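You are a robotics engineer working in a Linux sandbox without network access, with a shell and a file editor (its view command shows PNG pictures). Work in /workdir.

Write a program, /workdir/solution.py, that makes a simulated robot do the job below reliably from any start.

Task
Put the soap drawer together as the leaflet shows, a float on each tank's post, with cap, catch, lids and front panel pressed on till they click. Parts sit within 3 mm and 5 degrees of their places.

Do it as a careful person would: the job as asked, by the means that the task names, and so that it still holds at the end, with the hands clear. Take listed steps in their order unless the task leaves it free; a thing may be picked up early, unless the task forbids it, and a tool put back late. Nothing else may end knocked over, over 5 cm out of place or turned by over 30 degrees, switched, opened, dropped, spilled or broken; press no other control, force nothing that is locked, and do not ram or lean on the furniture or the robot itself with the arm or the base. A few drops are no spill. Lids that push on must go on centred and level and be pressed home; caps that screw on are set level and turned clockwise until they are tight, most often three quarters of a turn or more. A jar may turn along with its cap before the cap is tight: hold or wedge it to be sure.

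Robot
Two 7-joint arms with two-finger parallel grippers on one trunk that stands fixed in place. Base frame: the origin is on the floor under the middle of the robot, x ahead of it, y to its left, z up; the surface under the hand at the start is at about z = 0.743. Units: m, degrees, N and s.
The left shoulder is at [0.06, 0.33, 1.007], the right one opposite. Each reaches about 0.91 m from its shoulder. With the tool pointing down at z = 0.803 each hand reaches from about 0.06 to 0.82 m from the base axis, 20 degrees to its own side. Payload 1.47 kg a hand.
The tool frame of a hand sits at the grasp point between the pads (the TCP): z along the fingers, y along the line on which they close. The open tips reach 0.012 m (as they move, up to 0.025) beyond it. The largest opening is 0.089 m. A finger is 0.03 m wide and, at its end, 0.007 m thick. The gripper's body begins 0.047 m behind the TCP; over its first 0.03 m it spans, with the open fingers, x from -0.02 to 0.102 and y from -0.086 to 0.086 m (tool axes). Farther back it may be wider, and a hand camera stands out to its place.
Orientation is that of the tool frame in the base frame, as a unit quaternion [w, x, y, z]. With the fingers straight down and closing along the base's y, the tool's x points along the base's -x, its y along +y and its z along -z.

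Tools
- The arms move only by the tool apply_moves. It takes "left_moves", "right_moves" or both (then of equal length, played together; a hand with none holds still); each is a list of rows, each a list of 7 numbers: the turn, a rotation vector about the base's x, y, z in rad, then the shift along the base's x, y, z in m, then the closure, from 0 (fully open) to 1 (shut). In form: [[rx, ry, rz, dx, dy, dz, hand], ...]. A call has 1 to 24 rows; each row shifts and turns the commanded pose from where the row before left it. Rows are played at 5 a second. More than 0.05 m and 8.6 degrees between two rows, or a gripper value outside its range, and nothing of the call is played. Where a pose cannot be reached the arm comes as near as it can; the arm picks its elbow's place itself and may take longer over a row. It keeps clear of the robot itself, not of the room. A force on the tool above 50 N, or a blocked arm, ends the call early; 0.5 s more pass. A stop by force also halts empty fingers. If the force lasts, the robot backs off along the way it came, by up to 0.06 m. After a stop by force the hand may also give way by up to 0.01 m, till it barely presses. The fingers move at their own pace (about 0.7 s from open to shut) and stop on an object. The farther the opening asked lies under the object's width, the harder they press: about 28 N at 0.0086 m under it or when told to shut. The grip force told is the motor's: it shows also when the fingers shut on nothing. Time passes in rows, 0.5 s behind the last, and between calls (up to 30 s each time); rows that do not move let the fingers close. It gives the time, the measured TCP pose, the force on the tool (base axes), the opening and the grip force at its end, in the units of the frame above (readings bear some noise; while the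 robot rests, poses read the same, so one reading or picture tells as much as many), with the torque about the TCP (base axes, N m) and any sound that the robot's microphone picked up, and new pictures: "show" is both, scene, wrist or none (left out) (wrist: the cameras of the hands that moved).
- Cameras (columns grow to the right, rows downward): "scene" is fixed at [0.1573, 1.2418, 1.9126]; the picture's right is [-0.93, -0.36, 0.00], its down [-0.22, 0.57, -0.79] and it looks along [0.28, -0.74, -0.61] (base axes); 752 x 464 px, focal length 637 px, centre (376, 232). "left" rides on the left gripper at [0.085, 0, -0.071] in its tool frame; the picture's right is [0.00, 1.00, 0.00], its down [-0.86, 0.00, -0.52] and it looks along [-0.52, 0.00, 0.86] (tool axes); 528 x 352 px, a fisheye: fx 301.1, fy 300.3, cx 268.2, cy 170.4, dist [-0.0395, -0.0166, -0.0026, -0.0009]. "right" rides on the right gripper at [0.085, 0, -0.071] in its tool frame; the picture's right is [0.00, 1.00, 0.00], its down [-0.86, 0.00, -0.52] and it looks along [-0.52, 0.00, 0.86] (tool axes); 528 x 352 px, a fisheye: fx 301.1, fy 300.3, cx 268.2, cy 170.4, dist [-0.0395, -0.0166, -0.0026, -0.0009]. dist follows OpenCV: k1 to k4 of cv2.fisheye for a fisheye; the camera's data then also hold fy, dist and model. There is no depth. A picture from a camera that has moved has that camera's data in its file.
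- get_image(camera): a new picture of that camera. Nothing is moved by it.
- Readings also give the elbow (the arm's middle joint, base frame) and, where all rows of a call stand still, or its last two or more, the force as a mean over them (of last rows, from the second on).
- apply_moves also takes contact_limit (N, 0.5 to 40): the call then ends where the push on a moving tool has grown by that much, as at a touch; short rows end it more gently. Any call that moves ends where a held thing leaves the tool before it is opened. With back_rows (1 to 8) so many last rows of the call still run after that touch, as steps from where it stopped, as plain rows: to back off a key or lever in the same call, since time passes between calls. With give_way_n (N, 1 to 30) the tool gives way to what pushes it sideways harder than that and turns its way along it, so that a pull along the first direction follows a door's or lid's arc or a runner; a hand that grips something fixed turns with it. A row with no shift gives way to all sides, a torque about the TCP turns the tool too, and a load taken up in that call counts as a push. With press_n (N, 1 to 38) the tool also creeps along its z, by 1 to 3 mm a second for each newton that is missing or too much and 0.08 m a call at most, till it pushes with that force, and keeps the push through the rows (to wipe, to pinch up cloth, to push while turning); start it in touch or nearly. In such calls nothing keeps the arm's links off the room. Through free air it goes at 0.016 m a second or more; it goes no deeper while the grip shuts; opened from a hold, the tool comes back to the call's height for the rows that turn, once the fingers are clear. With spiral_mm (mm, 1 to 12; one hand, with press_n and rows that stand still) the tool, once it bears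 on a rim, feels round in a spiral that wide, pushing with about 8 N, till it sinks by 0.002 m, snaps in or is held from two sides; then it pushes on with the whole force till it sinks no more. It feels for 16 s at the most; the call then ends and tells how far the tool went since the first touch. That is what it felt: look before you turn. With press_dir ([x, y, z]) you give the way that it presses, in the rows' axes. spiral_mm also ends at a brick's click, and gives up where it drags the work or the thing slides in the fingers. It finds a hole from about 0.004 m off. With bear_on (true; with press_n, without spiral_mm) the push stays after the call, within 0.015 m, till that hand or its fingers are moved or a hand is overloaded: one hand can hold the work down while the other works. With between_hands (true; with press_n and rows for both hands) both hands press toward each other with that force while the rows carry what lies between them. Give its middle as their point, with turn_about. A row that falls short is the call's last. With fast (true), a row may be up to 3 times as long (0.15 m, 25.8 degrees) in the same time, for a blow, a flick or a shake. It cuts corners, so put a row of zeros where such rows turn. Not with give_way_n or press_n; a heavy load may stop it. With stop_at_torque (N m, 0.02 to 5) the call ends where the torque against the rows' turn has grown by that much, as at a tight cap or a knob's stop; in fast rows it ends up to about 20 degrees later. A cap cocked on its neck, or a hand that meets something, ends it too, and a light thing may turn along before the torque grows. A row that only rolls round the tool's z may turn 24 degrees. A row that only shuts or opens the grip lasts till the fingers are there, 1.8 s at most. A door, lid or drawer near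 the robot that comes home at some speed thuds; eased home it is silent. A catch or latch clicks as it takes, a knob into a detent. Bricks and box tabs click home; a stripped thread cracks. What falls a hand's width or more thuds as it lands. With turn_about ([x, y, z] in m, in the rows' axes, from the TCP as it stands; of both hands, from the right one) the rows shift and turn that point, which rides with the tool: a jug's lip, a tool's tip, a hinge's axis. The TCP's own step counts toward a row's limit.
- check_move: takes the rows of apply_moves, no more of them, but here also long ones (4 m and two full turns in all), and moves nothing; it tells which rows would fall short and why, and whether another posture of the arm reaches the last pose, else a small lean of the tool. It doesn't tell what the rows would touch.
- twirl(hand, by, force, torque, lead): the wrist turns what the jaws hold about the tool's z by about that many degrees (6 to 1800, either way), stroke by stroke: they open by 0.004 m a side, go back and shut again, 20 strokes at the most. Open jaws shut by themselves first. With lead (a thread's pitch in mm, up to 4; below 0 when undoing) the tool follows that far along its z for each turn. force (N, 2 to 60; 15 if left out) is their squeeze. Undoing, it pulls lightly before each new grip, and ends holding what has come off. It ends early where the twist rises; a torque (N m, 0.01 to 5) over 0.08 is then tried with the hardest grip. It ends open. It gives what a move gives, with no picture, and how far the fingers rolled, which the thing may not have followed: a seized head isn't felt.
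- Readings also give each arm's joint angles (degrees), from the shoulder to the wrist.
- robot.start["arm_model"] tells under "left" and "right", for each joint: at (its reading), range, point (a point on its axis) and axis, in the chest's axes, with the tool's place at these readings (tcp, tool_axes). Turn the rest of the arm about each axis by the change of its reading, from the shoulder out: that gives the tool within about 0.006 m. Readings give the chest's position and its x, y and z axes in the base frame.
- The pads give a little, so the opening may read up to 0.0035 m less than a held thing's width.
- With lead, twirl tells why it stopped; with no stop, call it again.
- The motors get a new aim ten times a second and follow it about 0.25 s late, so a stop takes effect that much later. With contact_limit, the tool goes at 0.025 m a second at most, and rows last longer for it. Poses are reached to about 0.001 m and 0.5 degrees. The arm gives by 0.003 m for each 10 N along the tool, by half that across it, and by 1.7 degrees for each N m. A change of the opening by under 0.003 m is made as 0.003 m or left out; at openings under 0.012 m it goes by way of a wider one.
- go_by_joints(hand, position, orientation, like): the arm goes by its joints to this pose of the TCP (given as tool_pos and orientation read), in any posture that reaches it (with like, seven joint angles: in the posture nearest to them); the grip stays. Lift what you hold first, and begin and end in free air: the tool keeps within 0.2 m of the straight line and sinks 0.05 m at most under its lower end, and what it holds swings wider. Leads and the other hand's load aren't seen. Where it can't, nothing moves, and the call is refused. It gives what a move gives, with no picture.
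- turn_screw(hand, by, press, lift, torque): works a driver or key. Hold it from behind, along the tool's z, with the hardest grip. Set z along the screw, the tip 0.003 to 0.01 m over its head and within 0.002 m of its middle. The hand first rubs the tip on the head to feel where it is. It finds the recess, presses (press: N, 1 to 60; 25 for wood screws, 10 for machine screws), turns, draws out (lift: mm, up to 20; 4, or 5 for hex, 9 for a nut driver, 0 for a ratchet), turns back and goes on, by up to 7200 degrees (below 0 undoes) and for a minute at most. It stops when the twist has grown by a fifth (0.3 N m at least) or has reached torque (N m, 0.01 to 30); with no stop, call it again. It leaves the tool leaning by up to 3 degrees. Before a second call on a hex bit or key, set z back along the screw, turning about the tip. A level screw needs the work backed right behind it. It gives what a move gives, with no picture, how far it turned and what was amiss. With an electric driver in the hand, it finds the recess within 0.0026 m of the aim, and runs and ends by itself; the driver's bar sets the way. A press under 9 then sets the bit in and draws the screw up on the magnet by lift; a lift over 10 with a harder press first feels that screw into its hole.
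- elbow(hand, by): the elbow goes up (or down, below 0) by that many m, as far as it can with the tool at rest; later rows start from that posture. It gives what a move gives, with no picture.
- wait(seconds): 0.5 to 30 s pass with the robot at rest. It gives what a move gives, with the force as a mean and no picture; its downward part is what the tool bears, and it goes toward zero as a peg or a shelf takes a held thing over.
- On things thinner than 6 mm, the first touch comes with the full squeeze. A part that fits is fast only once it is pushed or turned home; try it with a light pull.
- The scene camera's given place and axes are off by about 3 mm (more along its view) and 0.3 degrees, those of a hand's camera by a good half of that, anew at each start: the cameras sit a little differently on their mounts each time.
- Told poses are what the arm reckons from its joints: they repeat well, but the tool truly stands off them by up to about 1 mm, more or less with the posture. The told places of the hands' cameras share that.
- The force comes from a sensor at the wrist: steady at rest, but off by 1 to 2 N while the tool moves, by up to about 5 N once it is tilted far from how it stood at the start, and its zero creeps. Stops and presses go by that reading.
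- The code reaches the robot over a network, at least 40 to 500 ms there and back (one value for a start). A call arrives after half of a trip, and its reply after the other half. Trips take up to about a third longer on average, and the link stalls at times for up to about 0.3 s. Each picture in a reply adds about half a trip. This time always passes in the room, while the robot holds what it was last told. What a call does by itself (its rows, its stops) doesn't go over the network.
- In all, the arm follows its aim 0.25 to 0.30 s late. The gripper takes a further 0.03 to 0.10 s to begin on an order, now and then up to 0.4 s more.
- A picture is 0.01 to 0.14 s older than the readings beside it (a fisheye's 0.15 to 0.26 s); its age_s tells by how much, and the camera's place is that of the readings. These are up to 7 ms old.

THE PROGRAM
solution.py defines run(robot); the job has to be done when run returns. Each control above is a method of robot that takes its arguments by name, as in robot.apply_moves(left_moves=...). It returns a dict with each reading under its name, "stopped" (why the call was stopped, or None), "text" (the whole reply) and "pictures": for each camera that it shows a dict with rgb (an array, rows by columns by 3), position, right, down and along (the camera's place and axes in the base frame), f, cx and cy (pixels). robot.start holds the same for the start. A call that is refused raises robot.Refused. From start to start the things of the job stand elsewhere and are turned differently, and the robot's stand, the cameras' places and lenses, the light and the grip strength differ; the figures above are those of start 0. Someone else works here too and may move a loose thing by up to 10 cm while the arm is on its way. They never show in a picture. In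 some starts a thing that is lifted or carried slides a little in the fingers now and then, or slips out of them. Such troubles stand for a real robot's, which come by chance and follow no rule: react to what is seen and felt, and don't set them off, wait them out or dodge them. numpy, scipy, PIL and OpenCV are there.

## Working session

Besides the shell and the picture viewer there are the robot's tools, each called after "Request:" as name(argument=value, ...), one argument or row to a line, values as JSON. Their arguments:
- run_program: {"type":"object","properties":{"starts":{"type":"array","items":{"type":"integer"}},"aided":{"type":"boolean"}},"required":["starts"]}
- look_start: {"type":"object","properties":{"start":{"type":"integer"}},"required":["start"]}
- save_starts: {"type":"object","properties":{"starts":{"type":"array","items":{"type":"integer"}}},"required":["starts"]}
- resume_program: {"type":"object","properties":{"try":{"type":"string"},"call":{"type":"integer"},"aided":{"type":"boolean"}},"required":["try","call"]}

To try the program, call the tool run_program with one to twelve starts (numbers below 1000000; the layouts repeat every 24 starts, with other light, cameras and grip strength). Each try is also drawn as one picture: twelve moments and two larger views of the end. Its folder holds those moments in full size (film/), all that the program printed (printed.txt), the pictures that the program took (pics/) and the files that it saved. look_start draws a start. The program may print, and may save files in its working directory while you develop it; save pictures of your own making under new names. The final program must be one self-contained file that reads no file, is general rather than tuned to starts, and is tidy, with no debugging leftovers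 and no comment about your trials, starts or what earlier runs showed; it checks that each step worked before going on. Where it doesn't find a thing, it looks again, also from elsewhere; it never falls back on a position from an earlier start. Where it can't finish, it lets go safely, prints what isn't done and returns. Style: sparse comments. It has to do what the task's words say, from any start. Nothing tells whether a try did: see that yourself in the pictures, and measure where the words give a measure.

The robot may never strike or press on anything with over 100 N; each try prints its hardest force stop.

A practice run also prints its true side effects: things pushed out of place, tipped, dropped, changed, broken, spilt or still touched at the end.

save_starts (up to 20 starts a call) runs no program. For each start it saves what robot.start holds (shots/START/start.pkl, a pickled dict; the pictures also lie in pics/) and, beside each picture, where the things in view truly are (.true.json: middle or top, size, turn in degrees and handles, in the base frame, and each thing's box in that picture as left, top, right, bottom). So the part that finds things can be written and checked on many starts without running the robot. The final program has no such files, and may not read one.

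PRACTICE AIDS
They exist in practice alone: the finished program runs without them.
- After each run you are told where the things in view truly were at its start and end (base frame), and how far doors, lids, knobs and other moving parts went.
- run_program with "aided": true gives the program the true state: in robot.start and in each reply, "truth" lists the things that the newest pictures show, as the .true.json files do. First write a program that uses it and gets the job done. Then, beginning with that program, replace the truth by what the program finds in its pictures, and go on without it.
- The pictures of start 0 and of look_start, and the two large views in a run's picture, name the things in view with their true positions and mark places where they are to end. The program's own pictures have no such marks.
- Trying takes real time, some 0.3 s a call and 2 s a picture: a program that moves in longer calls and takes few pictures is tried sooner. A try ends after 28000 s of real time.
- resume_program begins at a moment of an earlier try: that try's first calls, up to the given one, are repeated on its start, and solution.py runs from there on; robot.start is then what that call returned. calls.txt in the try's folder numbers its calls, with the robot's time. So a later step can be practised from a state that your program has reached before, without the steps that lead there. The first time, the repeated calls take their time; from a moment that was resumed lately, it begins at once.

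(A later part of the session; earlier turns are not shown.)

View /workdir/v/m.png

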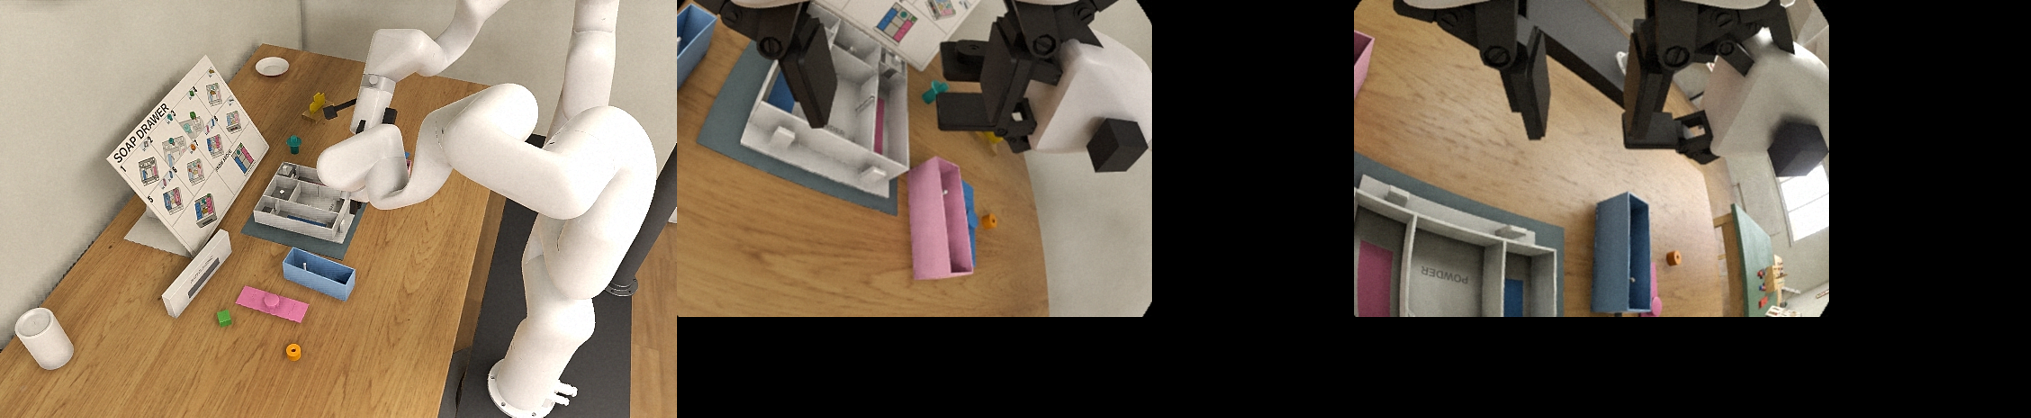

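```bash
cd /workdir && ls -la . src v | head -100 && cat src/10_geometry.py
```

```text
.:
total 80
drwxr-xr-x  8 agent agent 4096 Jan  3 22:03 .
drwxr-xr-x 22 root  root  4096 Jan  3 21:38 ..
-rw-r--r--  1 agent agent 4413 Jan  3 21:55 dimfit.py
-rw-r--r--  1 agent agent 2101 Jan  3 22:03 fit17.py
-rw-r--r--  1 agent agent 1649 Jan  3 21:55 fit_drawer.py
-rw-r--r--  1 agent agent 2205 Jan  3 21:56 fit_parts.py
-rw-r--r--  1 agent agent  841 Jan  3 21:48 mont.py
drwxr-xr-x  2 agent agent 4096 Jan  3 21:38 pics
-rw-r--r--  1 agent agent 1285 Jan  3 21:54 rect.py
drwxr-xr-x  6 agent agent 4096 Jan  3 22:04 runs
drwxr-xr-x 26 agent agent 4096 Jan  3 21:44 shots
-rw-r--r--  1 agent agent 8530 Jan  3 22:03 solution.py
drwxr-xr-x  2 agent agent 4096 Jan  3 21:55 src
drwxr-xr-x  3 agent agent 4096 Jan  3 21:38 start0
drwxr-xr-x  2 agent agent 4096 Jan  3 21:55 v
-rw-r--r--  1 agent agent 6391 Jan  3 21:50 xlib.py

src:
total 24
drwxr-xr-x 2 agent agent 4096 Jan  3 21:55 .
drwxr-xr-x 8 agent agent 4096 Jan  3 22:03 ..
-rw-r--r-- 1 agent agent 6943 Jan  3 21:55 10_geometry.py
-rw-r--r-- 1 agent agent 2447 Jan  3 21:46 x_base.py
-rw-r--r-- 1 agent agent 3944 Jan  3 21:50 x_kin.py

v:
total 17152
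drwxr-xr-x 2 agent agent    4096 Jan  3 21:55 .
drwxr-xr-x 8 agent agent    4096 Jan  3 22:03 ..
-rw-r--r-- 1 agent agent    1639 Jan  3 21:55 fit14.pkl
-rw-r--r-- 1 agent agent 1018798 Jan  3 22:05 m.png
-rw-r--r-- 1 agent agent 2741268 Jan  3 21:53 m2.png
-rw-r--r-- 1 agent agent 3363243 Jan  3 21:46 sc0.png
-rw-r--r-- 1 agent agent 3473591 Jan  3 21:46 sc1.png
-rw-r--r-- 1 agent agent 3521134 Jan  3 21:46 sc2.png
-rw-r--r-- 1 agent agent 3390275 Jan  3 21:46 sc3.png
-rw-r--r-- 1 agent agent   28105 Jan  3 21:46 truth.txt
"""Put the soap drawer together: cap, catch, flap, tanks, floats, lids, front panel."""
import itertools

import cv2
import numpy as np
from scipy.spatial.transform import Rotation

MM = 0.001
UP = np.array([0.0, 0.0, 1.0])
HANDS = ('left', 'right')


# ---------------------------------------------------------------- poses (4 x 4)

def unit(v):
    v = np.asarray(v, float)
    return v / np.maximum(np.linalg.norm(v, axis=-1, keepdims=True), 1e-12)


def dot(a, b):
    return (a * b).sum(-1)


def wrap(degrees):
    return (degrees + 180) % 360 - 180


def pose(R=np.eye(3), p=(0, 0, 0)):
    T = np.eye(4)
    T[:3, :3], T[:3, 3] = R, p
    return T


def shift(x, y, z):
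    return pose(p=(x, y, z))


def spin(rotvec):
    return pose(cv2.Rodrigues(np.array(rotvec, float))[0])


def turn(axis, degrees):
    return spin(np.eye(3)['xyz'.index(axis)] * np.radians(degrees))


def inv(T):
    return pose(T[:3, :3].T, -T[:3, :3].T @ T[:3, 3])


def carry(T, points):
    return points @ T[:3, :3].T + T[:3, 3]


def moved(T, step):
    T = T.copy()
    T[..., :3, 3] += step
    return T


def nudged(T, x):
    """Shift by x[:3] and turn by x[3:] about its own origin, in the outer axes."""
    return pose(spin(x[3:])[:3, :3] @ T[:3, :3], T[:3, 3] + x[:3])


def rotvec(R):
    return Rotation.from_matrix(R[:3, :3]).as_rotvec()


def apart(A, B):
    """Distance and angle in degrees between two poses."""
    cos = (np.trace(A[:3, :3].T @ B[:3, :3]) - 1) / 2
    return np.linalg.norm(A[:3, 3] - B[:3, 3]), np.degrees(np.arccos(np.clip(cos, -1, 1)))


def heading(T):
    return np.degrees(np.arctan2(T[1, 0], T[0, 0]))


def lean(T):
    return np.degrees(np.arccos(np.clip(T[2, 2], -1, 1)))


def swing(a, b):
    """The shortest rotation vector that takes direction a to b."""
    axis = np.cross(a, b)
    return unit(axis) * np.arctan2(np.linalg.norm(axis), a @ b)


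# ---------------------------------------------------------------- solids

def box(x0, x1, y0, y1, z0, z1):
    return (min(x0, x1), min(y0, y1), z0), (max(x0, x1), max(y0, y1), z1), False


def rod(x, y, radius, z0, z1):
    return (x - radius, y - radius, z0), (x + radius, y + radius, z1), True


class Solid:
    """A union of boxes and upright rods, given in mm, with sample points on its edges."""

    def __init__(self, pieces, step=3.0, marks=()):
        every = list(pieces) + list(marks)
        self.count = len(pieces)
        self.lo = np.array([p[0] for p in every]) * MM
        self.hi = np.array([p[1] for p in every]) * MM
        self.round = np.array([p[2] for p in every])
        self.mid, self.half = (self.lo + self.hi) / 2, (self.hi - self.lo) / 2
        self.centre = (self.lo.min(0) + self.hi.max(0)) / 2
        self.radius = np.linalg.norm(self.hi.max(0) - self.centre)
        self.step = step * MM
        points, ways, owner = map(np.concatenate, zip(*(self._edges(k) for k in range(len(every)))))
        across = np.where(np.abs(ways[:, 2:]) > 0.5, [1.0, 0, 0], np.cross(ways, UP))
        third = np.cross(ways, across)
        filled = sum(self.distance(points + 0.15 * MM * (a * across + b * third)) < 0
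                     for a in (-1, 1) for b in (-1, 1))
        keep = (filled == 1) | (filled == 3) | (owner >= self.count)
        self.points, self.ways, self.owner = points[keep], ways[keep], owner[keep]
        self.sharp = filled[keep] != 3

    def _along(self, k, axis):
        n = int(round(2 * self.half[k, axis] / self.step))
        return ((np.arange(n) + 0.5) / max(n, 1) * 2 - 1)[:, None] * np.eye(3)[axis] * self.half[k]

    def _edges(self, k):
        points, ways = [], []
        levels = (-1, 1) if self.half[k, 2] else (1,)
        if self.round[k]:
            a = np.linspace(0, 2 * np.pi, max(12, int(2 * np.pi * self.half[k, 0] / self.step)), endpoint=False)
            for z in levels:
                points.append(self.mid[k] + np.c_[np.cos(a), np.sin(a), 0 * a + z] * self.half[k])
                ways.append(np.c_[-np.sin(a), np.cos(a), 0 * a])
        else:
            for axis in range(3):
                for signs in itertools.product((-1, 1), levels):
                    line = self.mid[k] + np.insert(signs, axis, 0) * self.half[k] + self._along(k, axis)
                    points.append(line)
                    ways.append(0 * line + np.eye(3)[axis])
        points = np.concatenate(points)
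        return points, np.concatenate(ways), np.full(len(points), k)

    def distance(self, points):
        """Signed distance from points to the solid."""
        least = np.full(points.shape[:-1], np.inf)
        for k in range(self.count):
            d = np.abs(points - self.mid[k])
            x, y, z = (d[..., i] - self.half[k, i] for i in range(3))
            if self.round[k]:
                x, y = np.hypot(d[..., 0], d[..., 1]) - self.half[k, 0], -1.0
            outside = np.sqrt(np.maximum(x, 0) ** 2 + np.maximum(y, 0) ** 2 + np.maximum(z, 0) ** 2)
            least = np.minimum(least, outside + np.minimum(np.maximum(np.maximum(x, y), z), 0))
        return least

    def depth(self, eye, rays, grow=0.0):
        """How far each unit ray from the eye goes till it meets the solid."""
        nearest = np.full(len(rays), np.inf)
        rays = np.where(np.abs(rays) < 1e-9, 1e-9, rays)
        for k in range(self.count):
            o, half = eye - self.mid[k], self.half[k] + grow
            a, b = (-half - o) / rays, (half - o) / rays
            near, far = np.minimum(a, b), np.maximum(a, b)
            if self.round[k]:
                qa, qb = dot(rays[:, :2], rays[:, :2]), rays[:, :2] @ o[:2]
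                disc = qb * qb - qa * (o[:2] @ o[:2] - half[0] ** 2)
                root = np.where(disc > 0, np.sqrt(np.abs(disc)), -1.0)
                enter, leave = np.maximum(near[:, 2], (-qb - root) / qa), np.minimum(far[:, 2], (-qb + root) / qa)
            else:
                enter, leave = near.max(1), far.min(1)
            nearest = np.where((enter < leave) & (leave > 0), np.minimum(nearest, enter), nearest)
        return nearest

    def outline(self, eye):
        """The edge points seen from the eye: points, directions, pieces, whether convex."""
        found = [(self.points, self.ways, self.owner, self.sharp)]
        for k in np.flatnonzero(self.round[:self.count]):
            o, r = (eye - self.mid[k])[:2], self.half[k, 0]
            if np.linalg.norm(o) > 1.05 * r:
                for a in np.arctan2(o[1], o[0]) + np.array([-1, 1]) * np.arccos(r / np.linalg.norm(o)):
                    line = self.mid[k] + r * np.array([np.cos(a), np.sin(a), 0]) + self._along(k, 2)
                    found.append((line, 0 * line + UP, np.full(len(line), k), np.ones(len(line), bool)))
        points, ways, owner, sharp = map(np.concatenate, zip(*found))
        seen = self.depth(eye, unit(points - eye), -0.1 * MM) > np.linalg.norm(points - eye, axis=1)
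        return points[seen], ways[seen], owner[seen], sharp[seen]
```

```bash
cd /workdir && cat src/x_base.py src/x_kin.py && cat mont.py && cat solution.py | tail -80
```

```text
import pickle
import numpy as np
import cv2
from scipy.spatial.transform import Rotation as Rot

CAM_P = np.array([0.085, 0, -0.071])
CAM_R = np.array([[0, 1, 0], [-0.8556, 0, -0.5177], [-0.5177, 0, 0.8556]]).T

def quat_R(q):
    return Rot.from_quat([q[1], q[2], q[3], q[0]]).as_matrix()
def R_quat(R):
    q = Rot.from_matrix(R).as_quat(); return [float(q[3]), float(q[0]), float(q[1]), float(q[2])]
def Rz(d): return Rot.from_euler('z', d, degrees=True).as_matrix()
def Ry(d): return Rot.from_euler('y', d, degrees=True).as_matrix()
def Rx(d): return Rot.from_euler('x', d, degrees=True).as_matrix()
DOWN = np.diag([-1., 1, -1])

class X:
    def __init__(s, robot):
        s.r = robot; s.last = robot.start; s.grip = {'left': 0., 'right': 0.}; s.pics = []
    def pose(s, h):
        return np.array(s.last[h + '_tool_pos']), quat_R(s.last[h + '_orientation'])
    def go(s, h, p, R, step=0.04, astep=8, **kw):
        p0, R0 = s.pose(h)
        rv = Rot.from_matrix(R @ R0.T).as_rotvec(); d = np.array(p) - p0
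        n = int(max(1, np.ceil(np.linalg.norm(d) / step), np.ceil(np.degrees(np.linalg.norm(rv)) / astep)))
        rows = [[*map(float, rv / n), *map(float, d / n), s.grip[h]]] * n
        for i in range(0, n, 24):
            s.last = s.r.apply_moves(**{h + '_moves': rows[i:i + 24]}, **kw)
            if s.last['stopped']: print('STOP', s.last['stopped']); break
        p1, R1 = s.pose(h)
        print('go', h, np.round(p, 3), 'err', np.round((p1 - p) * 1000, 1), round(np.degrees(Rot.from_matrix(R @ R1.T).magnitude()), 2), s.last[h + '_joint angles'], 't', s.last['t'])
    def joints(s, h, p, R, like=None):
        kw = {} if like is None else {'like': like}
        s.last = s.r.go_by_joints(hand=h, position=list(map(float, p)), orientation=R_quat(R), **kw)
        print('joints', s.last[h + '_joint angles'], s.last['t'])
    def snap(s, h, tag=''):
        s.last = s.r.wait(seconds=0.5)
        r = s.r.get_image(camera=h)
        pic = r['pictures'][h]; pic['tag'] = tag; pic['cam'] = h
        if h != 'scene': pic['tool'] = s.pose(h)
        pic['truth'] = r.get('truth')
        s.pics.append(pic); return r
    def view(s, h, target, dist, yaw, pitch, tag='', roll=0):
        R = Rz(yaw) @ Ry(-pitch) @ Rx(roll) @ DOWN
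        cam = np.array(target) - dist * (R @ CAM_R[:, 2])
        s.go(h, cam - R @ CAM_P, R); return s.snap(h, tag)
    def save(s):
        pickle.dump(s.pics, open('my_pics.pkl', 'wb'))

SHOULDER = {'left': np.array([0.06, 0.33, 1.007]), 'right': np.array([0.06, -0.33, 1.007])}
def posture(h, p, R):
    """natural (elbow up) joints; vectorised"""
    p = np.asarray(p, float); z = R[..., 2]
    P = p - 0.2468 * z - SHOULDER[h]
    L1, L2 = np.hypot(0.293, 0.0525), np.hypot(0.3425, 0.0775)
    a1, a2 = np.arctan2(0.0525, 0.293), np.arctan2(0.0775, 0.3425)
    nrm = lambda v: v / np.maximum(np.linalg.norm(v, axis=-1, keepdims=True), 1e-9)
    dot = lambda a, b: (a * b).sum(-1)
    up = np.array([0, 0, 1.])
    u = nrm(P * [1, 1, 0]); u = nrm(u - z * dot(u, z)[..., None])
    for it in range(12):
        W = P - 0.076 * u
        d = np.linalg.norm(W, axis=-1); dc = np.clip(d, 0.1, L1 + L2 - 1e-6)
        rad = nrm(W * [1, 1, 0]); side = np.cross(up, rad)
        bend = np.arccos((dc ** 2 - L1 ** 2 - L2 ** 2) / (2 * L1 * L2))
        e1 = np.arcsin(W[..., 2] / d) + np.arctan2(L2 * np.sin(bend), L1 + L2 * np.cos(bend))
        e5 = e1 - bend - a2
        fore = rad * np.cos(e5)[..., None] + up * np.sin(e5)[..., None]
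        ax6 = nrm(np.cross(fore, z) + 1e-6 * side)
        ax6 = ax6 * np.sign(dot(ax6, side))[..., None]
        u = nrm(u + np.cross(z, ax6))
    j1 = np.arctan2(rad[..., 1], rad[..., 0]); j2 = np.pi / 2 - e1 - a1; j4 = bend + a1 + a2
    j5 = np.arctan2(dot(np.cross(side, ax6), fore), dot(side, ax6))
    j6 = np.arctan2(dot(np.cross(fore, z), ax6), dot(fore, z))
    j7 = np.arctan2(dot(np.cross(u, R[..., 0]), z), dot(u, R[..., 0]))
    m = -1 if h == 'left' else 1
    return np.degrees(np.stack([m * j1, j2, 0 * j2, j4, m * j5, j6, m * j7], -1)), d

def split(R):
    z = R[:, 2]; ax = np.cross([0, 0, -1.], z); s = np.linalg.norm(ax)
    t = ax / s * np.arctan2(s, -z[2]) if s > 1e-9 else np.zeros(3)
    Y = Rot.from_rotvec(-t).as_matrix() @ R @ DOWN
    return t, np.degrees(np.arctan2(Y[1, 0], Y[0, 0]))
def wrap(a): return (a + 180) % 360 - 180

class Y(X):
    def follow(s, h, ps, Rs, **kw):
        rows = []; p0, R0 = s.pose(h)
        for p, R in zip(ps, Rs):
            rows.append([*map(float, Rot.from_matrix(R @ R0.T).as_rotvec()), *map(float, p - p0), s.grip[h]]); p0, R0 = p, R
        for i in range(0, len(rows), 24):
            s.last = s.r.apply_moves(**{h + '_moves': rows[i:i + 24]}, **kw)
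            if s.last['stopped']: print('STOP', s.last['stopped']); break
    def go(s, h, p, R, arc=0.):
        p = np.array(p, float); p0, R0 = s.pose(h); t0, y0 = split(R0); t1, y1 = split(R); best = None
        for k in (0, -1, 1):
            dy = wrap(y1 - y0) + 360 * k
            n = int(np.ceil(max(1, (np.linalg.norm(p - p0) + 3.2 * arc) / 0.04, (abs(dy) + np.degrees(np.linalg.norm(t1 - t0))) / 8)))
            f = np.arange(n + 1) / n
            ps = p0 + f[:, None] * (p - p0); ps[:, 2] += arc * np.sin(np.pi * f)
            Rs = np.array([Rot.from_rotvec(t0 + a * (t1 - t0)).as_matrix() @ Rz(y0 + a * dy) @ DOWN for a in f])
            q, d = posture(h, ps, Rs); j7 = np.unwrap(q[:, 6], period=360); now = s.last[h + '_joint angles'][6]
            j7 += now + wrap(j7[0] - now) - j7[0]
            if best is None or abs(j7[-1]) < best[0]: best = abs(j7[-1]), ps, Rs, q[-1]
        s.follow(h, best[1][1:], best[2][1:])
        p1, R1 = s.pose(h)
        print('go', h, np.round(p, 3), 'err', np.round((p1 - p) * 1000, 1), round(np.degrees(Rot.from_matrix(R @ R1.T).magnitude()), 2), s.last[h + '_joint angles'], np.round(best[3]), 't', s.last['t'])
    def view(s, h, target, dist, yaw, pitch, tag='', roll=0, zmin=0, arc=0.02):
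        R = Rz(yaw) @ Ry(-pitch) @ Rx(roll) @ DOWN
        while True:
            p = np.array(target) - dist * (R @ CAM_R[:, 2]) - R @ CAM_P
            if min(p[2] - 0.03, (p + R @ CAM_P)[2] - 0.035) > zmin: break
            dist += 0.005
        q, d = posture(h, p, R)
        if d > 0.638 or d < 0.2 or abs(q[5]) < 10: print('skip', tag, yaw, pitch, d, q[5]); return
        s.go(h, p, R, arc); return s.snap(h, tag)
import sys,pickle,cv2,numpy as np
def mont(ims,cols,scale=1):
    ims=[cv2.resize(i,None,fx=scale,fy=scale,interpolation=cv2.INTER_CUBIC) if scale!=1 else i for i in ims]
    h=max(i.shape[0] for i in ims); w=max(i.shape[1] for i in ims)
    rows=(len(ims)+cols-1)//cols
    out=np.zeros((rows*h,cols*w,3),np.uint8)
    for k,i in enumerate(ims):
        if i.ndim==2: i=cv2.cvtColor(i,cv2.COLOR_GRAY2BGR)
        out[k//cols*h:k//cols*h+i.shape[0],k%cols*w:k%cols*w+i.shape[1]]=i
    return out
if __name__=='__main__':
    P=pickle.load(open(sys.argv[1]+'/my_pics.pkl','rb'))
    idx=eval(sys.argv[2]); cols=int(sys.argv[3]); sc=float(sys.argv[4])
    flip=len(sys.argv)<6
    cv2.imwrite('v/m.png',mont([np.ascontiguousarray(P[i]['rgb'][::-1,::-1,::-1] if flip and P[i]['cam']!='scene' else P[i]['rgb'][...,::-1]) for i in idx],cols,sc))
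    j5 = np.arctan2(dot(np.cross(side, ax6), fore), dot(side, ax6))
    j6 = np.arctan2(dot(np.cross(fore, z), ax6), dot(fore, z))
    j7 = np.arctan2(dot(np.cross(u, R[..., 0]), z), dot(u, R[..., 0]))
    m = -1 if h == 'left' else 1
    return np.degrees(np.stack([m * j1, j2, 0 * j2, j4, m * j5, j6, m * j7], -1)), d

def split(R):
    z = R[:, 2]; ax = np.cross([0, 0, -1.], z); s = np.linalg.norm(ax)
    t = ax / s * np.arctan2(s, -z[2]) if s > 1e-9 else np.zeros(3)
    Y = Rot.from_rotvec(-t).as_matrix() @ R @ DOWN
    return t, np.degrees(np.arctan2(Y[1, 0], Y[0, 0]))
def wrap(a): return (a + 180) % 360 - 180

class Y(X):
    def follow(s, h, ps, Rs, **kw):
        rows = []; p0, R0 = s.pose(h)
        for p, R in zip(ps, Rs):
            rows.append([*map(float, Rot.from_matrix(R @ R0.T).as_rotvec()), *map(float, p - p0), s.grip[h]]); p0, R0 = p, R
        for i in range(0, len(rows), 24):
            s.last = s.r.apply_moves(**{h + '_moves': rows[i:i + 24]}, **kw)
            if s.last['stopped']: print('STOP', s.last['stopped']); break
    def go(s, h, p, R, arc=0.):
        p = np.array(p, float); p0, R0 = s.pose(h); t0, y0 = split(R0); t1, y1 = split(R); best = None
        for k in (0, -1, 1):
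            dy = wrap(y1 - y0) + 360 * k
            n = int(np.ceil(max(1, (np.linalg.norm(p - p0) + 3.2 * arc) / 0.04, (abs(dy) + np.degrees(np.linalg.norm(t1 - t0))) / 8)))
            f = np.arange(n + 1) / n
            ps = p0 + f[:, None] * (p - p0); ps[:, 2] += arc * np.sin(np.pi * f)
            Rs = np.array([Rot.from_rotvec(t0 + a * (t1 - t0)).as_matrix() @ Rz(y0 + a * dy) @ DOWN for a in f])
            q, d = posture(h, ps, Rs); j7 = np.unwrap(q[:, 6], period=360); now = s.last[h + '_joint angles'][6]
            j7 += now + wrap(j7[0] - now) - j7[0]
            if best is None or abs(j7[-1]) < best[0]: best = abs(j7[-1]), ps, Rs, q[-1]
        s.follow(h, best[1][1:], best[2][1:])
        p1, R1 = s.pose(h)
        print('go', h, np.round(p, 3), 'err', np.round((p1 - p) * 1000, 1), round(np.degrees(Rot.from_matrix(R @ R1.T).magnitude()), 2), s.last[h + '_joint angles'], np.round(best[3]), 't', s.last['t'])
    def view(s, h, target, dist, yaw, pitch, tag='', roll=0, zmin=0, arc=0.02):
        R = Rz(yaw) @ Ry(-pitch) @ Rx(roll) @ DOWN
        while True:
            p = np.array(target) - dist * (R @ CAM_R[:, 2]) - R @ CAM_P
            if min(p[2] - 0.03, (p + R @ CAM_P)[2] - 0.035) > zmin: break
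            dist += 0.005
        q, d = posture(h, p, R)
        if d > 0.638 or d < 0.2 or abs(q[5]) < 10: print('skip', tag, yaw, pitch, d, q[5]); return
        s.go(h, p, R, arc); return s.snap(h, tag)

def run(robot):
    x = Y(robot)
    def nat(h, p, R):
        q = posture(h, p, R)[0]; print('want', h, q.round(1))
        try:
            x.joints(h, p, R, [float(a) for a in q]); print(x.last['text'][:150].replace('\n', '|'), x.last['stopped'], ((x.pose(h)[0] - p) * 1000).round(1))
        except robot.Refused as e: print('REFUSED', e)
    def rows(h, r, **kw):
        x.last = robot.apply_moves(**{h + '_moves': [[0, 0, 0, *map(float, d), x.grip[h]] for d in r]}, **kw)
        print('rows', x.last['t'], x.last[h + '_tool_pos'], x.last[h + '_orientation'], x.last[h + '_force'], x.last['stopped'])
    nat('left', [0.53, 0.62, 0.95], Rz(-90) @ DOWN)
    nat('right', [0.53, -0.62, 0.95], Rz(90) @ DOWN)
    for p, yaw in (([0.6, 0.3, 0.9], -90), ([0.6, 0.3, 0.9], 180), ([0.6, 0.0, 0.9], 90), ([0.45, 0.3, 0.9], 30), ([0.6, 0.3, 0.9], 0), ([0.6, 0.36, 0.9], 0), ([0.65, 0.0, 0.9], -60)):
        x.go('left', p, Rz(yaw) @ DOWN)
    for k in range(3): rows('left', [(0, 0, 0)])
    rows('left', [(0.0005, 0, 0)]); rows('left', [(0, 0.0005, 0)]); rows('left', [(0, 0, 0.0005)]); rows('left', [(0, 0, 0)] * 2, show='wrist'); print(x.last['pictures'].keys())
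    nat('left', [0.65, 0.0, 0.9], Rz(-60) @ DOWN)
    x.grip['left'] = 1.
    x.go('left', [0.42, 0.15, 0.79], Rz(30) @ DOWN, 0.05)
    rows('left', [(0, 0, -0.004)] * 15, contact_limit=4); print(x.last['text'][:300])
    rows('left', [(0, 0, 0)] * 2)
    rows('left', [(0, 0, 0.006)])
    rows('left', [(0, 0, -0.001)] * 15, contact_limit=3)
    rows('left', [(0, 0, 0)] * 2)
    rows('left', [(0, 0, 0)] * 8, press_n=10); print(x.last['text'][:300], x.last['text'][-300:])
    rows('left', [(0, 0, 0)] * 2)
    rows('left', [(0, 0, 0.03)] * 3)
    print(robot.check_move(left_moves=[[0, 0, 0, 0.1, 0, 0, 1], [0, 0, 0, 0.4, 0, 0, 1]]))
    x.grip['left'] = 0.2; x.grip['right'] = 0.6
    x.go('left', [0.46, 0.06, 0.92], Rx(-45) @ DOWN)
    x.go('right', [0.50, -0.12, 0.98], Rx(45) @ Rz(180) @ DOWN)
    for y in (-0.08, -0.04, -0.02, 0.0):
        x.go('right', [0.50, y, 0.92], Rx(45) @ Rz(180) @ DOWN)
    x.snap('scene'); x.snap('left'); x.snap('right')
    x.save()
```

View /workdir/start0/pics/000_scene.png

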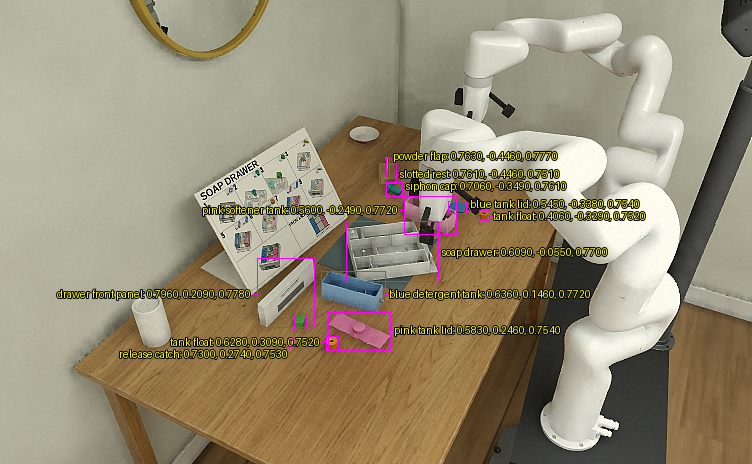

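```bash
cd /workdir && cat dimfit.py && head -60 v/truth.txt
```

```text
import pickle,sys
exec(open('src/10_geometry.py').read())
from mont import mont
class V:
    def __init__(s,pic,T=None):
        s.pic=pic; s.cam=pic['cam']; s.rgb=pic['rgb']
        R=np.array([pic['right'],pic['down'],pic['along']]).T; u,_,vt=np.linalg.svd(R); s.told=pose(u@vt,pic['position'])
        s.img=cv2.GaussianBlur(s.rgb.astype(np.float32),(0,0),0.6)
        s.dark=np.zeros(s.rgb.shape[:2],np.uint8)
        for poly in ([(0,352),(0,300),(90,275),(122,210),(150,208),(168,270),(155,352)],):
            cv2.fillPoly(s.dark,[np.array(poly)],1); cv2.fillPoly(s.dark,[np.array([(535-a,b) for a,b in poly])],1)
        s.dark[335:]=1
    def T(s,m): return s.told@nudged(np.eye(4),m[:6])
    def project(s,P,m):
        p=s.pic; c=carry(inv(s.T(m)),P); r=np.hypot(c[:,0],c[:,1]); th=np.arctan2(r,c[:,2]); k=p['dist']
        td=th*(1+(k[0]+m[9])*th**2+k[1]*th**4+k[2]*th**6+k[3]*th**8)*(1+m[6])
        return c[:,:2]*(td/np.maximum(r,1e-9))[:,None]*[p['f'],p['fy']]+[p['cx']+m[7]*300,p['cy']+m[8]*300]
def measure(v,m,S,T,reach,concave=False):
    eye=carry(inv(T),v.T(m)[:3,3]); P,W,own,sharp=S.outline(eye)
    if not concave: P,W,own=P[sharp],W[sharp],own[sharp]
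    uv=v.project(carry(T,P),m); t=unit(v.project(carry(T,P+W*1e-4),m)-uv); n=np.c_[-t[:,1],t[:,0]]
    ok=(uv[:,0]>8)&(uv[:,0]<520)&(uv[:,1]>8)&(uv[:,1]<344); ok[ok]=v.dark[uv[ok,1].astype(int),uv[ok,0].astype(int)]==0
    P,uv,t,n,own=P[ok],uv[ok],t[ok],n[ok],own[ok]
    if len(P)==0: return None
    o=np.arange(-reach-1,reach+1.01,0.5); prof=0
    for a in (-1.5,0,1.5):
        g=(uv[:,None]+o[None,:,None]*n[:,None]+a*t[:,None]).astype(np.float32)
        prof=prof+cv2.remap(v.img,g[...,0],g[...,1],cv2.INTER_CUBIC)/3
    g=np.linalg.norm(prof[:,2:]-prof[:,:-2],axis=2); o=o[1:-1]
    pk=(g[:,1:-1]>=g[:,:-2])&(g[:,1:-1]>g[:,2:]); sc=pk*np.sqrt(g[:,1:-1])*np.exp(-(o[1:-1]/reach)**2*2)
    k=sc.argmax(1)+1; i=np.arange(len(P)); a,b,c=g[i,k-1],g[i,k],g[i,k+1]
    d=o[k]+0.25*(a-c)/np.minimum(a-2*b+c,-1e-6); good=(sc.max(1)>0)&(b>5)
    u=(P-S.mid[own])/np.maximum(S.half[own],1e-9)
    return dict(u=u[good],own=own[good],n=n[good],at=(uv+d[:,None]*n)[good],w=np.minimum(b/20,1)[good],uv=uv)
def fit(views,build,dims,fixed,T,M,free_pose,free_m,reaches=(5,4,3,2,2,2,2),prior=2.0):
    names=[k for k in dims if k not in fixed]; dims=dict(dims); d0=dict(dims)
    for it,reach in enumerate(reaches):
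        S=build(**dims); ms=[measure(v,M[v.cam],S,T,reach) for v in views]
        def unpack(x):
            d=dict(dims)
            for i,k in enumerate(names): d[k]+=x[i]*1000
            j=len(names); y=np.zeros(6); y[free_pose]=x[j:j+len(free_pose)]; j+=len(free_pose); MM_={}
            for c in M: MM_[c]=M[c].copy(); MM_[c][free_m]+=x[j:j+len(free_m)]; j+=len(free_m)
            return d,nudged(T,y),MM_
        def res(x):
            d,T2,M2=unpack(x); pcs=build(raw=True,**d); lo=np.array([p[0] for p in pcs])*MM; hi=np.array([p[1] for p in pcs])*MM; mid,half=(lo+hi)/2,(hi-lo)/2
            return np.concatenate([dot(v.project(carry(T2,mid[m['own']]+m['u']*half[m['own']]),M2[v.cam])-m['at'],m['n']) for v,m in zip(views,ms) if m])
        N=len(names)+len(free_pose)+len(M)*len(free_m); r0=res(np.zeros(N)); J=np.stack([(res(np.eye(N)[i]*1e-5)-r0)/1e-5 for i in range(N)],1)
        w0=np.concatenate([m['w'] for m in ms if m]); x=np.zeros(N)
        lam=np.r_[np.full(len(names),(3/(prior*MM))**2 if it else 1e12),np.full(N-len(names),1e3)]
        for _ in range(6):
            r=r0+J@x; w=w0/(1+(r/(reach/4))**2); x=-np.linalg.solve(J.T@(J*w[:,None])+np.diag(lam),J.T@(w*r0))
        dims,T,M=unpack(x)
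    print('med',np.median(np.abs(r)).round(3),len(r),{k:round(float(v),2) for k,v in dims.items()}); print('pose',T[:3,3].round(4),heading(T).round(2),lean(T).round(2))
    if len(free_m): print({c:(m[:3]*1000).round(2).tolist()+np.degrees(m[3:6]).round(2).tolist()+(m[6:]*[1,300,300,1]).round(4).tolist() for c,m in M.items()})
    return dims,T,M
def overlay(v,m,S,T,sc=2,crop=True):
    im=cv2.resize(v.rgb[...,::-1],None,fx=sc,fy=sc,interpolation=cv2.INTER_CUBIC)
    P=S.outline(carry(inv(T),v.T(m)[:3,3]))[0]; uv=(v.project(carry(T,P),m)+0.5)*sc-0.5
    for a,b in np.round(uv).astype(int):
        if 0<=a<im.shape[1] and 0<=b<im.shape[0]: im[b,a]=(0,0,255)
    if crop:
        lo=np.maximum(uv.min(0)-20,0).astype(int); hi=(uv.max(0)+20).astype(int); im=im[lo[1]:hi[1],lo[0]:hi[0]]
    return im
--- 0 [0.4452, 0.1281, 1.0268] [0.4702, -0.3379, 1.0218] [0.0001, 0.0001, 1.007] [0.1573 1.2418 1.9126]
  blue detergent tank    [0.636, 0.146, 0.772] [0.049, 0.163, 0.058] 90.0 0 [0.743, 0.801] 
  blue tank lid          [0.545, -0.338, 0.754] [0.049, 0.151, 0.022] -84.0 0 [0.743, 0.765] 
  drawer front panel     [0.796, 0.209, 0.778] [0.206, 0.021, 0.07] -100.0 0 [0.743, 0.813] 
  pink softener tank     [0.56, -0.249, 0.772] [0.049, 0.163, 0.058] -104.0 0 [0.743, 0.801] 
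  pink tank lid          [0.583, 0.246, 0.754] [0.049, 0.151, 0.022] -101.0 0 [0.743, 0.765] 
  powder flap            [0.763, -0.446, 0.777] [0.073, 0.006, 0.06] -66.0 3 [0.747, 0.807] 
  release catch          [0.73, 0.274, 0.753] [0.026, 0.024, 0.02] 102.0 0 [0.743, 0.763] 
  siphon cap             [0.706, -0.349, 0.761] [0.042, 0.042, 0.052] -133.0 75 [0.728, 0.794] 
  slotted rest           [0.761, -0.446, 0.751] [0.1, 0.05, 0.016] -66.0 0 [0.743, 0.759] 
  soap drawer            [0.609, -0.055, 0.77] [0.186, 0.224, 0.048] -58.0 0 [0.746, 0.794] 
  tank float             [0.406, -0.329, 0.752] [0.028, 0.028, 0.018] 111.0 0 [0.743, 0.761] 
  tank float             [0.628, 0.309, 0.752] [0.028, 0.028, 0.018] 104.0 0 [0.743, 0.761] 
--- 1 [0.4605, 0.6559, 1.0887] [0.4279, -0.1777, 1.0459] [0.0001, -0.0, 1.0071] [0.4615 0.8717 1.6213]
  blue detergent tank    [0.587, 0.177, 0.776] [0.049, 0.163, 0.058] -92.0 0 [0.747, 0.805] 
  blue tank lid          [0.509, -0.286, 0.758] [0.049, 0.151, 0.022] -99.0 0 [0.747, 0.769] 
  drawer front panel     [0.771, 0.262, 0.782] [0.206, 0.021, 0.07] -94.0 0 [0.747, 0.817] 
  pink softener tank     [0.55, -0.186, 0.776] [0.049, 0.163, 0.058] -93.0 0 [0.747, 0.805] 
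  pink tank lid          [0.582, 0.261, 0.758] [0.049, 0.151, 0.022] -97.0 0 [0.747, 0.769] 
  powder flap            [0.647, -0.418, 0.781] [0.073, 0.006, 0.06] -107.0 3 [0.751, 0.811] 
  release catch          [0.65, 0.326, 0.757] [0.026, 0.024, 0.02] -95.0 0 [0.747, 0.767] 
  siphon cap             [0.744, -0.206, 0.766] [0.042, 0.042, 0.052] -35.0 75 [0.73, 0.801] 
  slotted rest           [0.645, -0.417, 0.755] [0.1, 0.05, 0.016] -107.0 0 [0.747, 0.763] 
  soap drawer            [0.644, 0.003, 0.774] [0.186, 0.224, 0.048] -90.0 0 [0.75, 0.798] 
  tank float             [0.483, -0.388, 0.756] [0.028, 0.028, 0.018] -120.0 0 [0.747, 0.765] 
  tank float             [0.715, 0.314, 0.756] [0.028, 0.028, 0.018] 82.0 0 [0.747, 0.765] 
--- 2 [0.4254, 0.1829, 1.0777] [0.3432, -0.6131, 1.0191] [0.0001, -0.0002, 1.007] [ 0.3103 -0.9193  1.4871]
  blue detergent tank    [0.609, 0.18, 0.77] [0.049, 0.163, 0.058] -93.0 0 [0.741, 0.799] 
  blue tank lid          [0.657, -0.277, 0.752] [0.049, 0.151, 0.022] -88.0 0 [0.741, 0.763] 
  drawer front panel     [0.818, 0.317, 0.776] [0.206, 0.021, 0.07] -93.0 0 [0.741, 0.811] 
  pink softener tank     [0.677, -0.208, 0.77] [0.049, 0.163, 0.058] -92.0 0 [0.741, 0.799] 
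  pink tank lid          [0.691, 0.296, 0.752] [0.049, 0.151, 0.022] -97.0 0 [0.741, 0.763] 
  powder flap            [0.678, -0.376, 0.775] [0.073, 0.006, 0.06] -81.0 3 [0.745, 0.805] 
  release catch          [0.72, 0.412, 0.751] [0.026, 0.024, 0.02] -93.0 0 [0.741, 0.761] 
  siphon cap             [0.781, -0.28, 0.767] [0.042, 0.042, 0.052] 100.0 0 [0.741, 0.793] 
  soap drawer            [0.683, -0.009, 0.768] [0.186, 0.224, 0.048] 174.0 0 [0.744, 0.792] 
  tank float             [0.534, -0.251, 0.75] [0.028, 0.028, 0.018] 63.0 0 [0.741, 0.759] 
  tank float             [0.665, 0.362, 0.75] [0.028, 0.028, 0.018] 81.0 0 [0.741, 0.759] 
--- 3 [0.4168, 0.2026, 1.0478] [0.4615, -0.1647, 1.0587] [0.0, -0.0, 1.0069] [-0.0432  1.0305  2.124 ]
  blue detergent tank    [0.591, 0.24, 0.778] [0.049, 0.163, 0.058] 89.0 0 [0.749, 0.807] 
  blue tank lid          [0.669, -0.265, 0.76] [0.049, 0.151, 0.022] -96.0 0 [0.749, 0.771] 
  drawer front panel     [0.771, 0.295, 0.784] [0.206, 0.021, 0.07] -101.0 0 [0.749, 0.819] 
  pink softener tank     [0.575, -0.162, 0.778] [0.049, 0.163, 0.058] -99.0 0 [0.749, 0.807] 
  pink tank lid          [0.564, 0.321, 0.76] [0.049, 0.151, 0.022] -98.0 0 [0.749, 0.771] 
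  powder flap            [0.604, -0.353, 0.783] [0.073, 0.006, 0.06] -83.0 3 [0.753, 0.813] 
  release catch          [0.721, 0.404, 0.759] [0.026, 0.024, 0.02] -84.0 0 [0.749, 0.769] 
  siphon cap             [0.714, -0.165, 0.775] [0.042, 0.042, 0.052] 91.0 0 [0.749, 0.801] 
  slotted rest           [0.602, -0.353, 0.757] [0.1, 0.05, 0.016] -83.0 0 [0.749, 0.765] 
  soap drawer            [0.638, 0.035, 0.776] [0.186, 0.224, 0.048] -95.0 0 [0.752, 0.8] 
  tank float             [0.518, -0.313, 0.758] [0.028, 0.028, 0.018] 74.0 0 [0.749, 0.767] 
  tank float             [0.556, 0.39, 0.758] [0.028, 0.028, 0.018] 63.0 0 [0.749, 0.767] 
--- 4 [0.4856, 0.1209, 1.0565] [0.4087, -0.2176, 1.0755] [-0.0001, 0.0, 1.007] [ 0.4639 -0.8379  1.3931]
  blue detergent tank    [0.562, 0.116, 0.772] [0.049, 0.163, 0.058] -73.0 0 [0.743, 0.801] 
  blue tank lid          [0.624, -0.366, 0.754] [0.049, 0.151, 0.022] -94.0 0 [0.743, 0.765] 
  drawer front panel     [0.723, 0.233, 0.778] [0.206, 0.021, 0.07] -80.0 0 [0.743, 0.813] 
  pink softener tank     [0.611, -0.261, 0.772] [0.049, 0.163, 0.058] -94.0 0 [0.743, 0.801] 
  pink tank lid          [0.598, 0.208, 0.754] [0.049, 0.151, 0.022] -85.0 0 [0.743, 0.765] 
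  powder flap            [0.776, -0.427, 0.777] [0.073, 0.006, 0.06] -68.0 3 [0.747, 0.807] 
  release catch          [0.521, 0.341, 0.753] [0.026, 0.024, 0.02] 29.0 0 [0.743, 0.763] 
  siphon cap             [0.739, -0.266, 0.769] [0.042, 0.042, 0.052] 88.0 0 [0.743, 0.795] 
```

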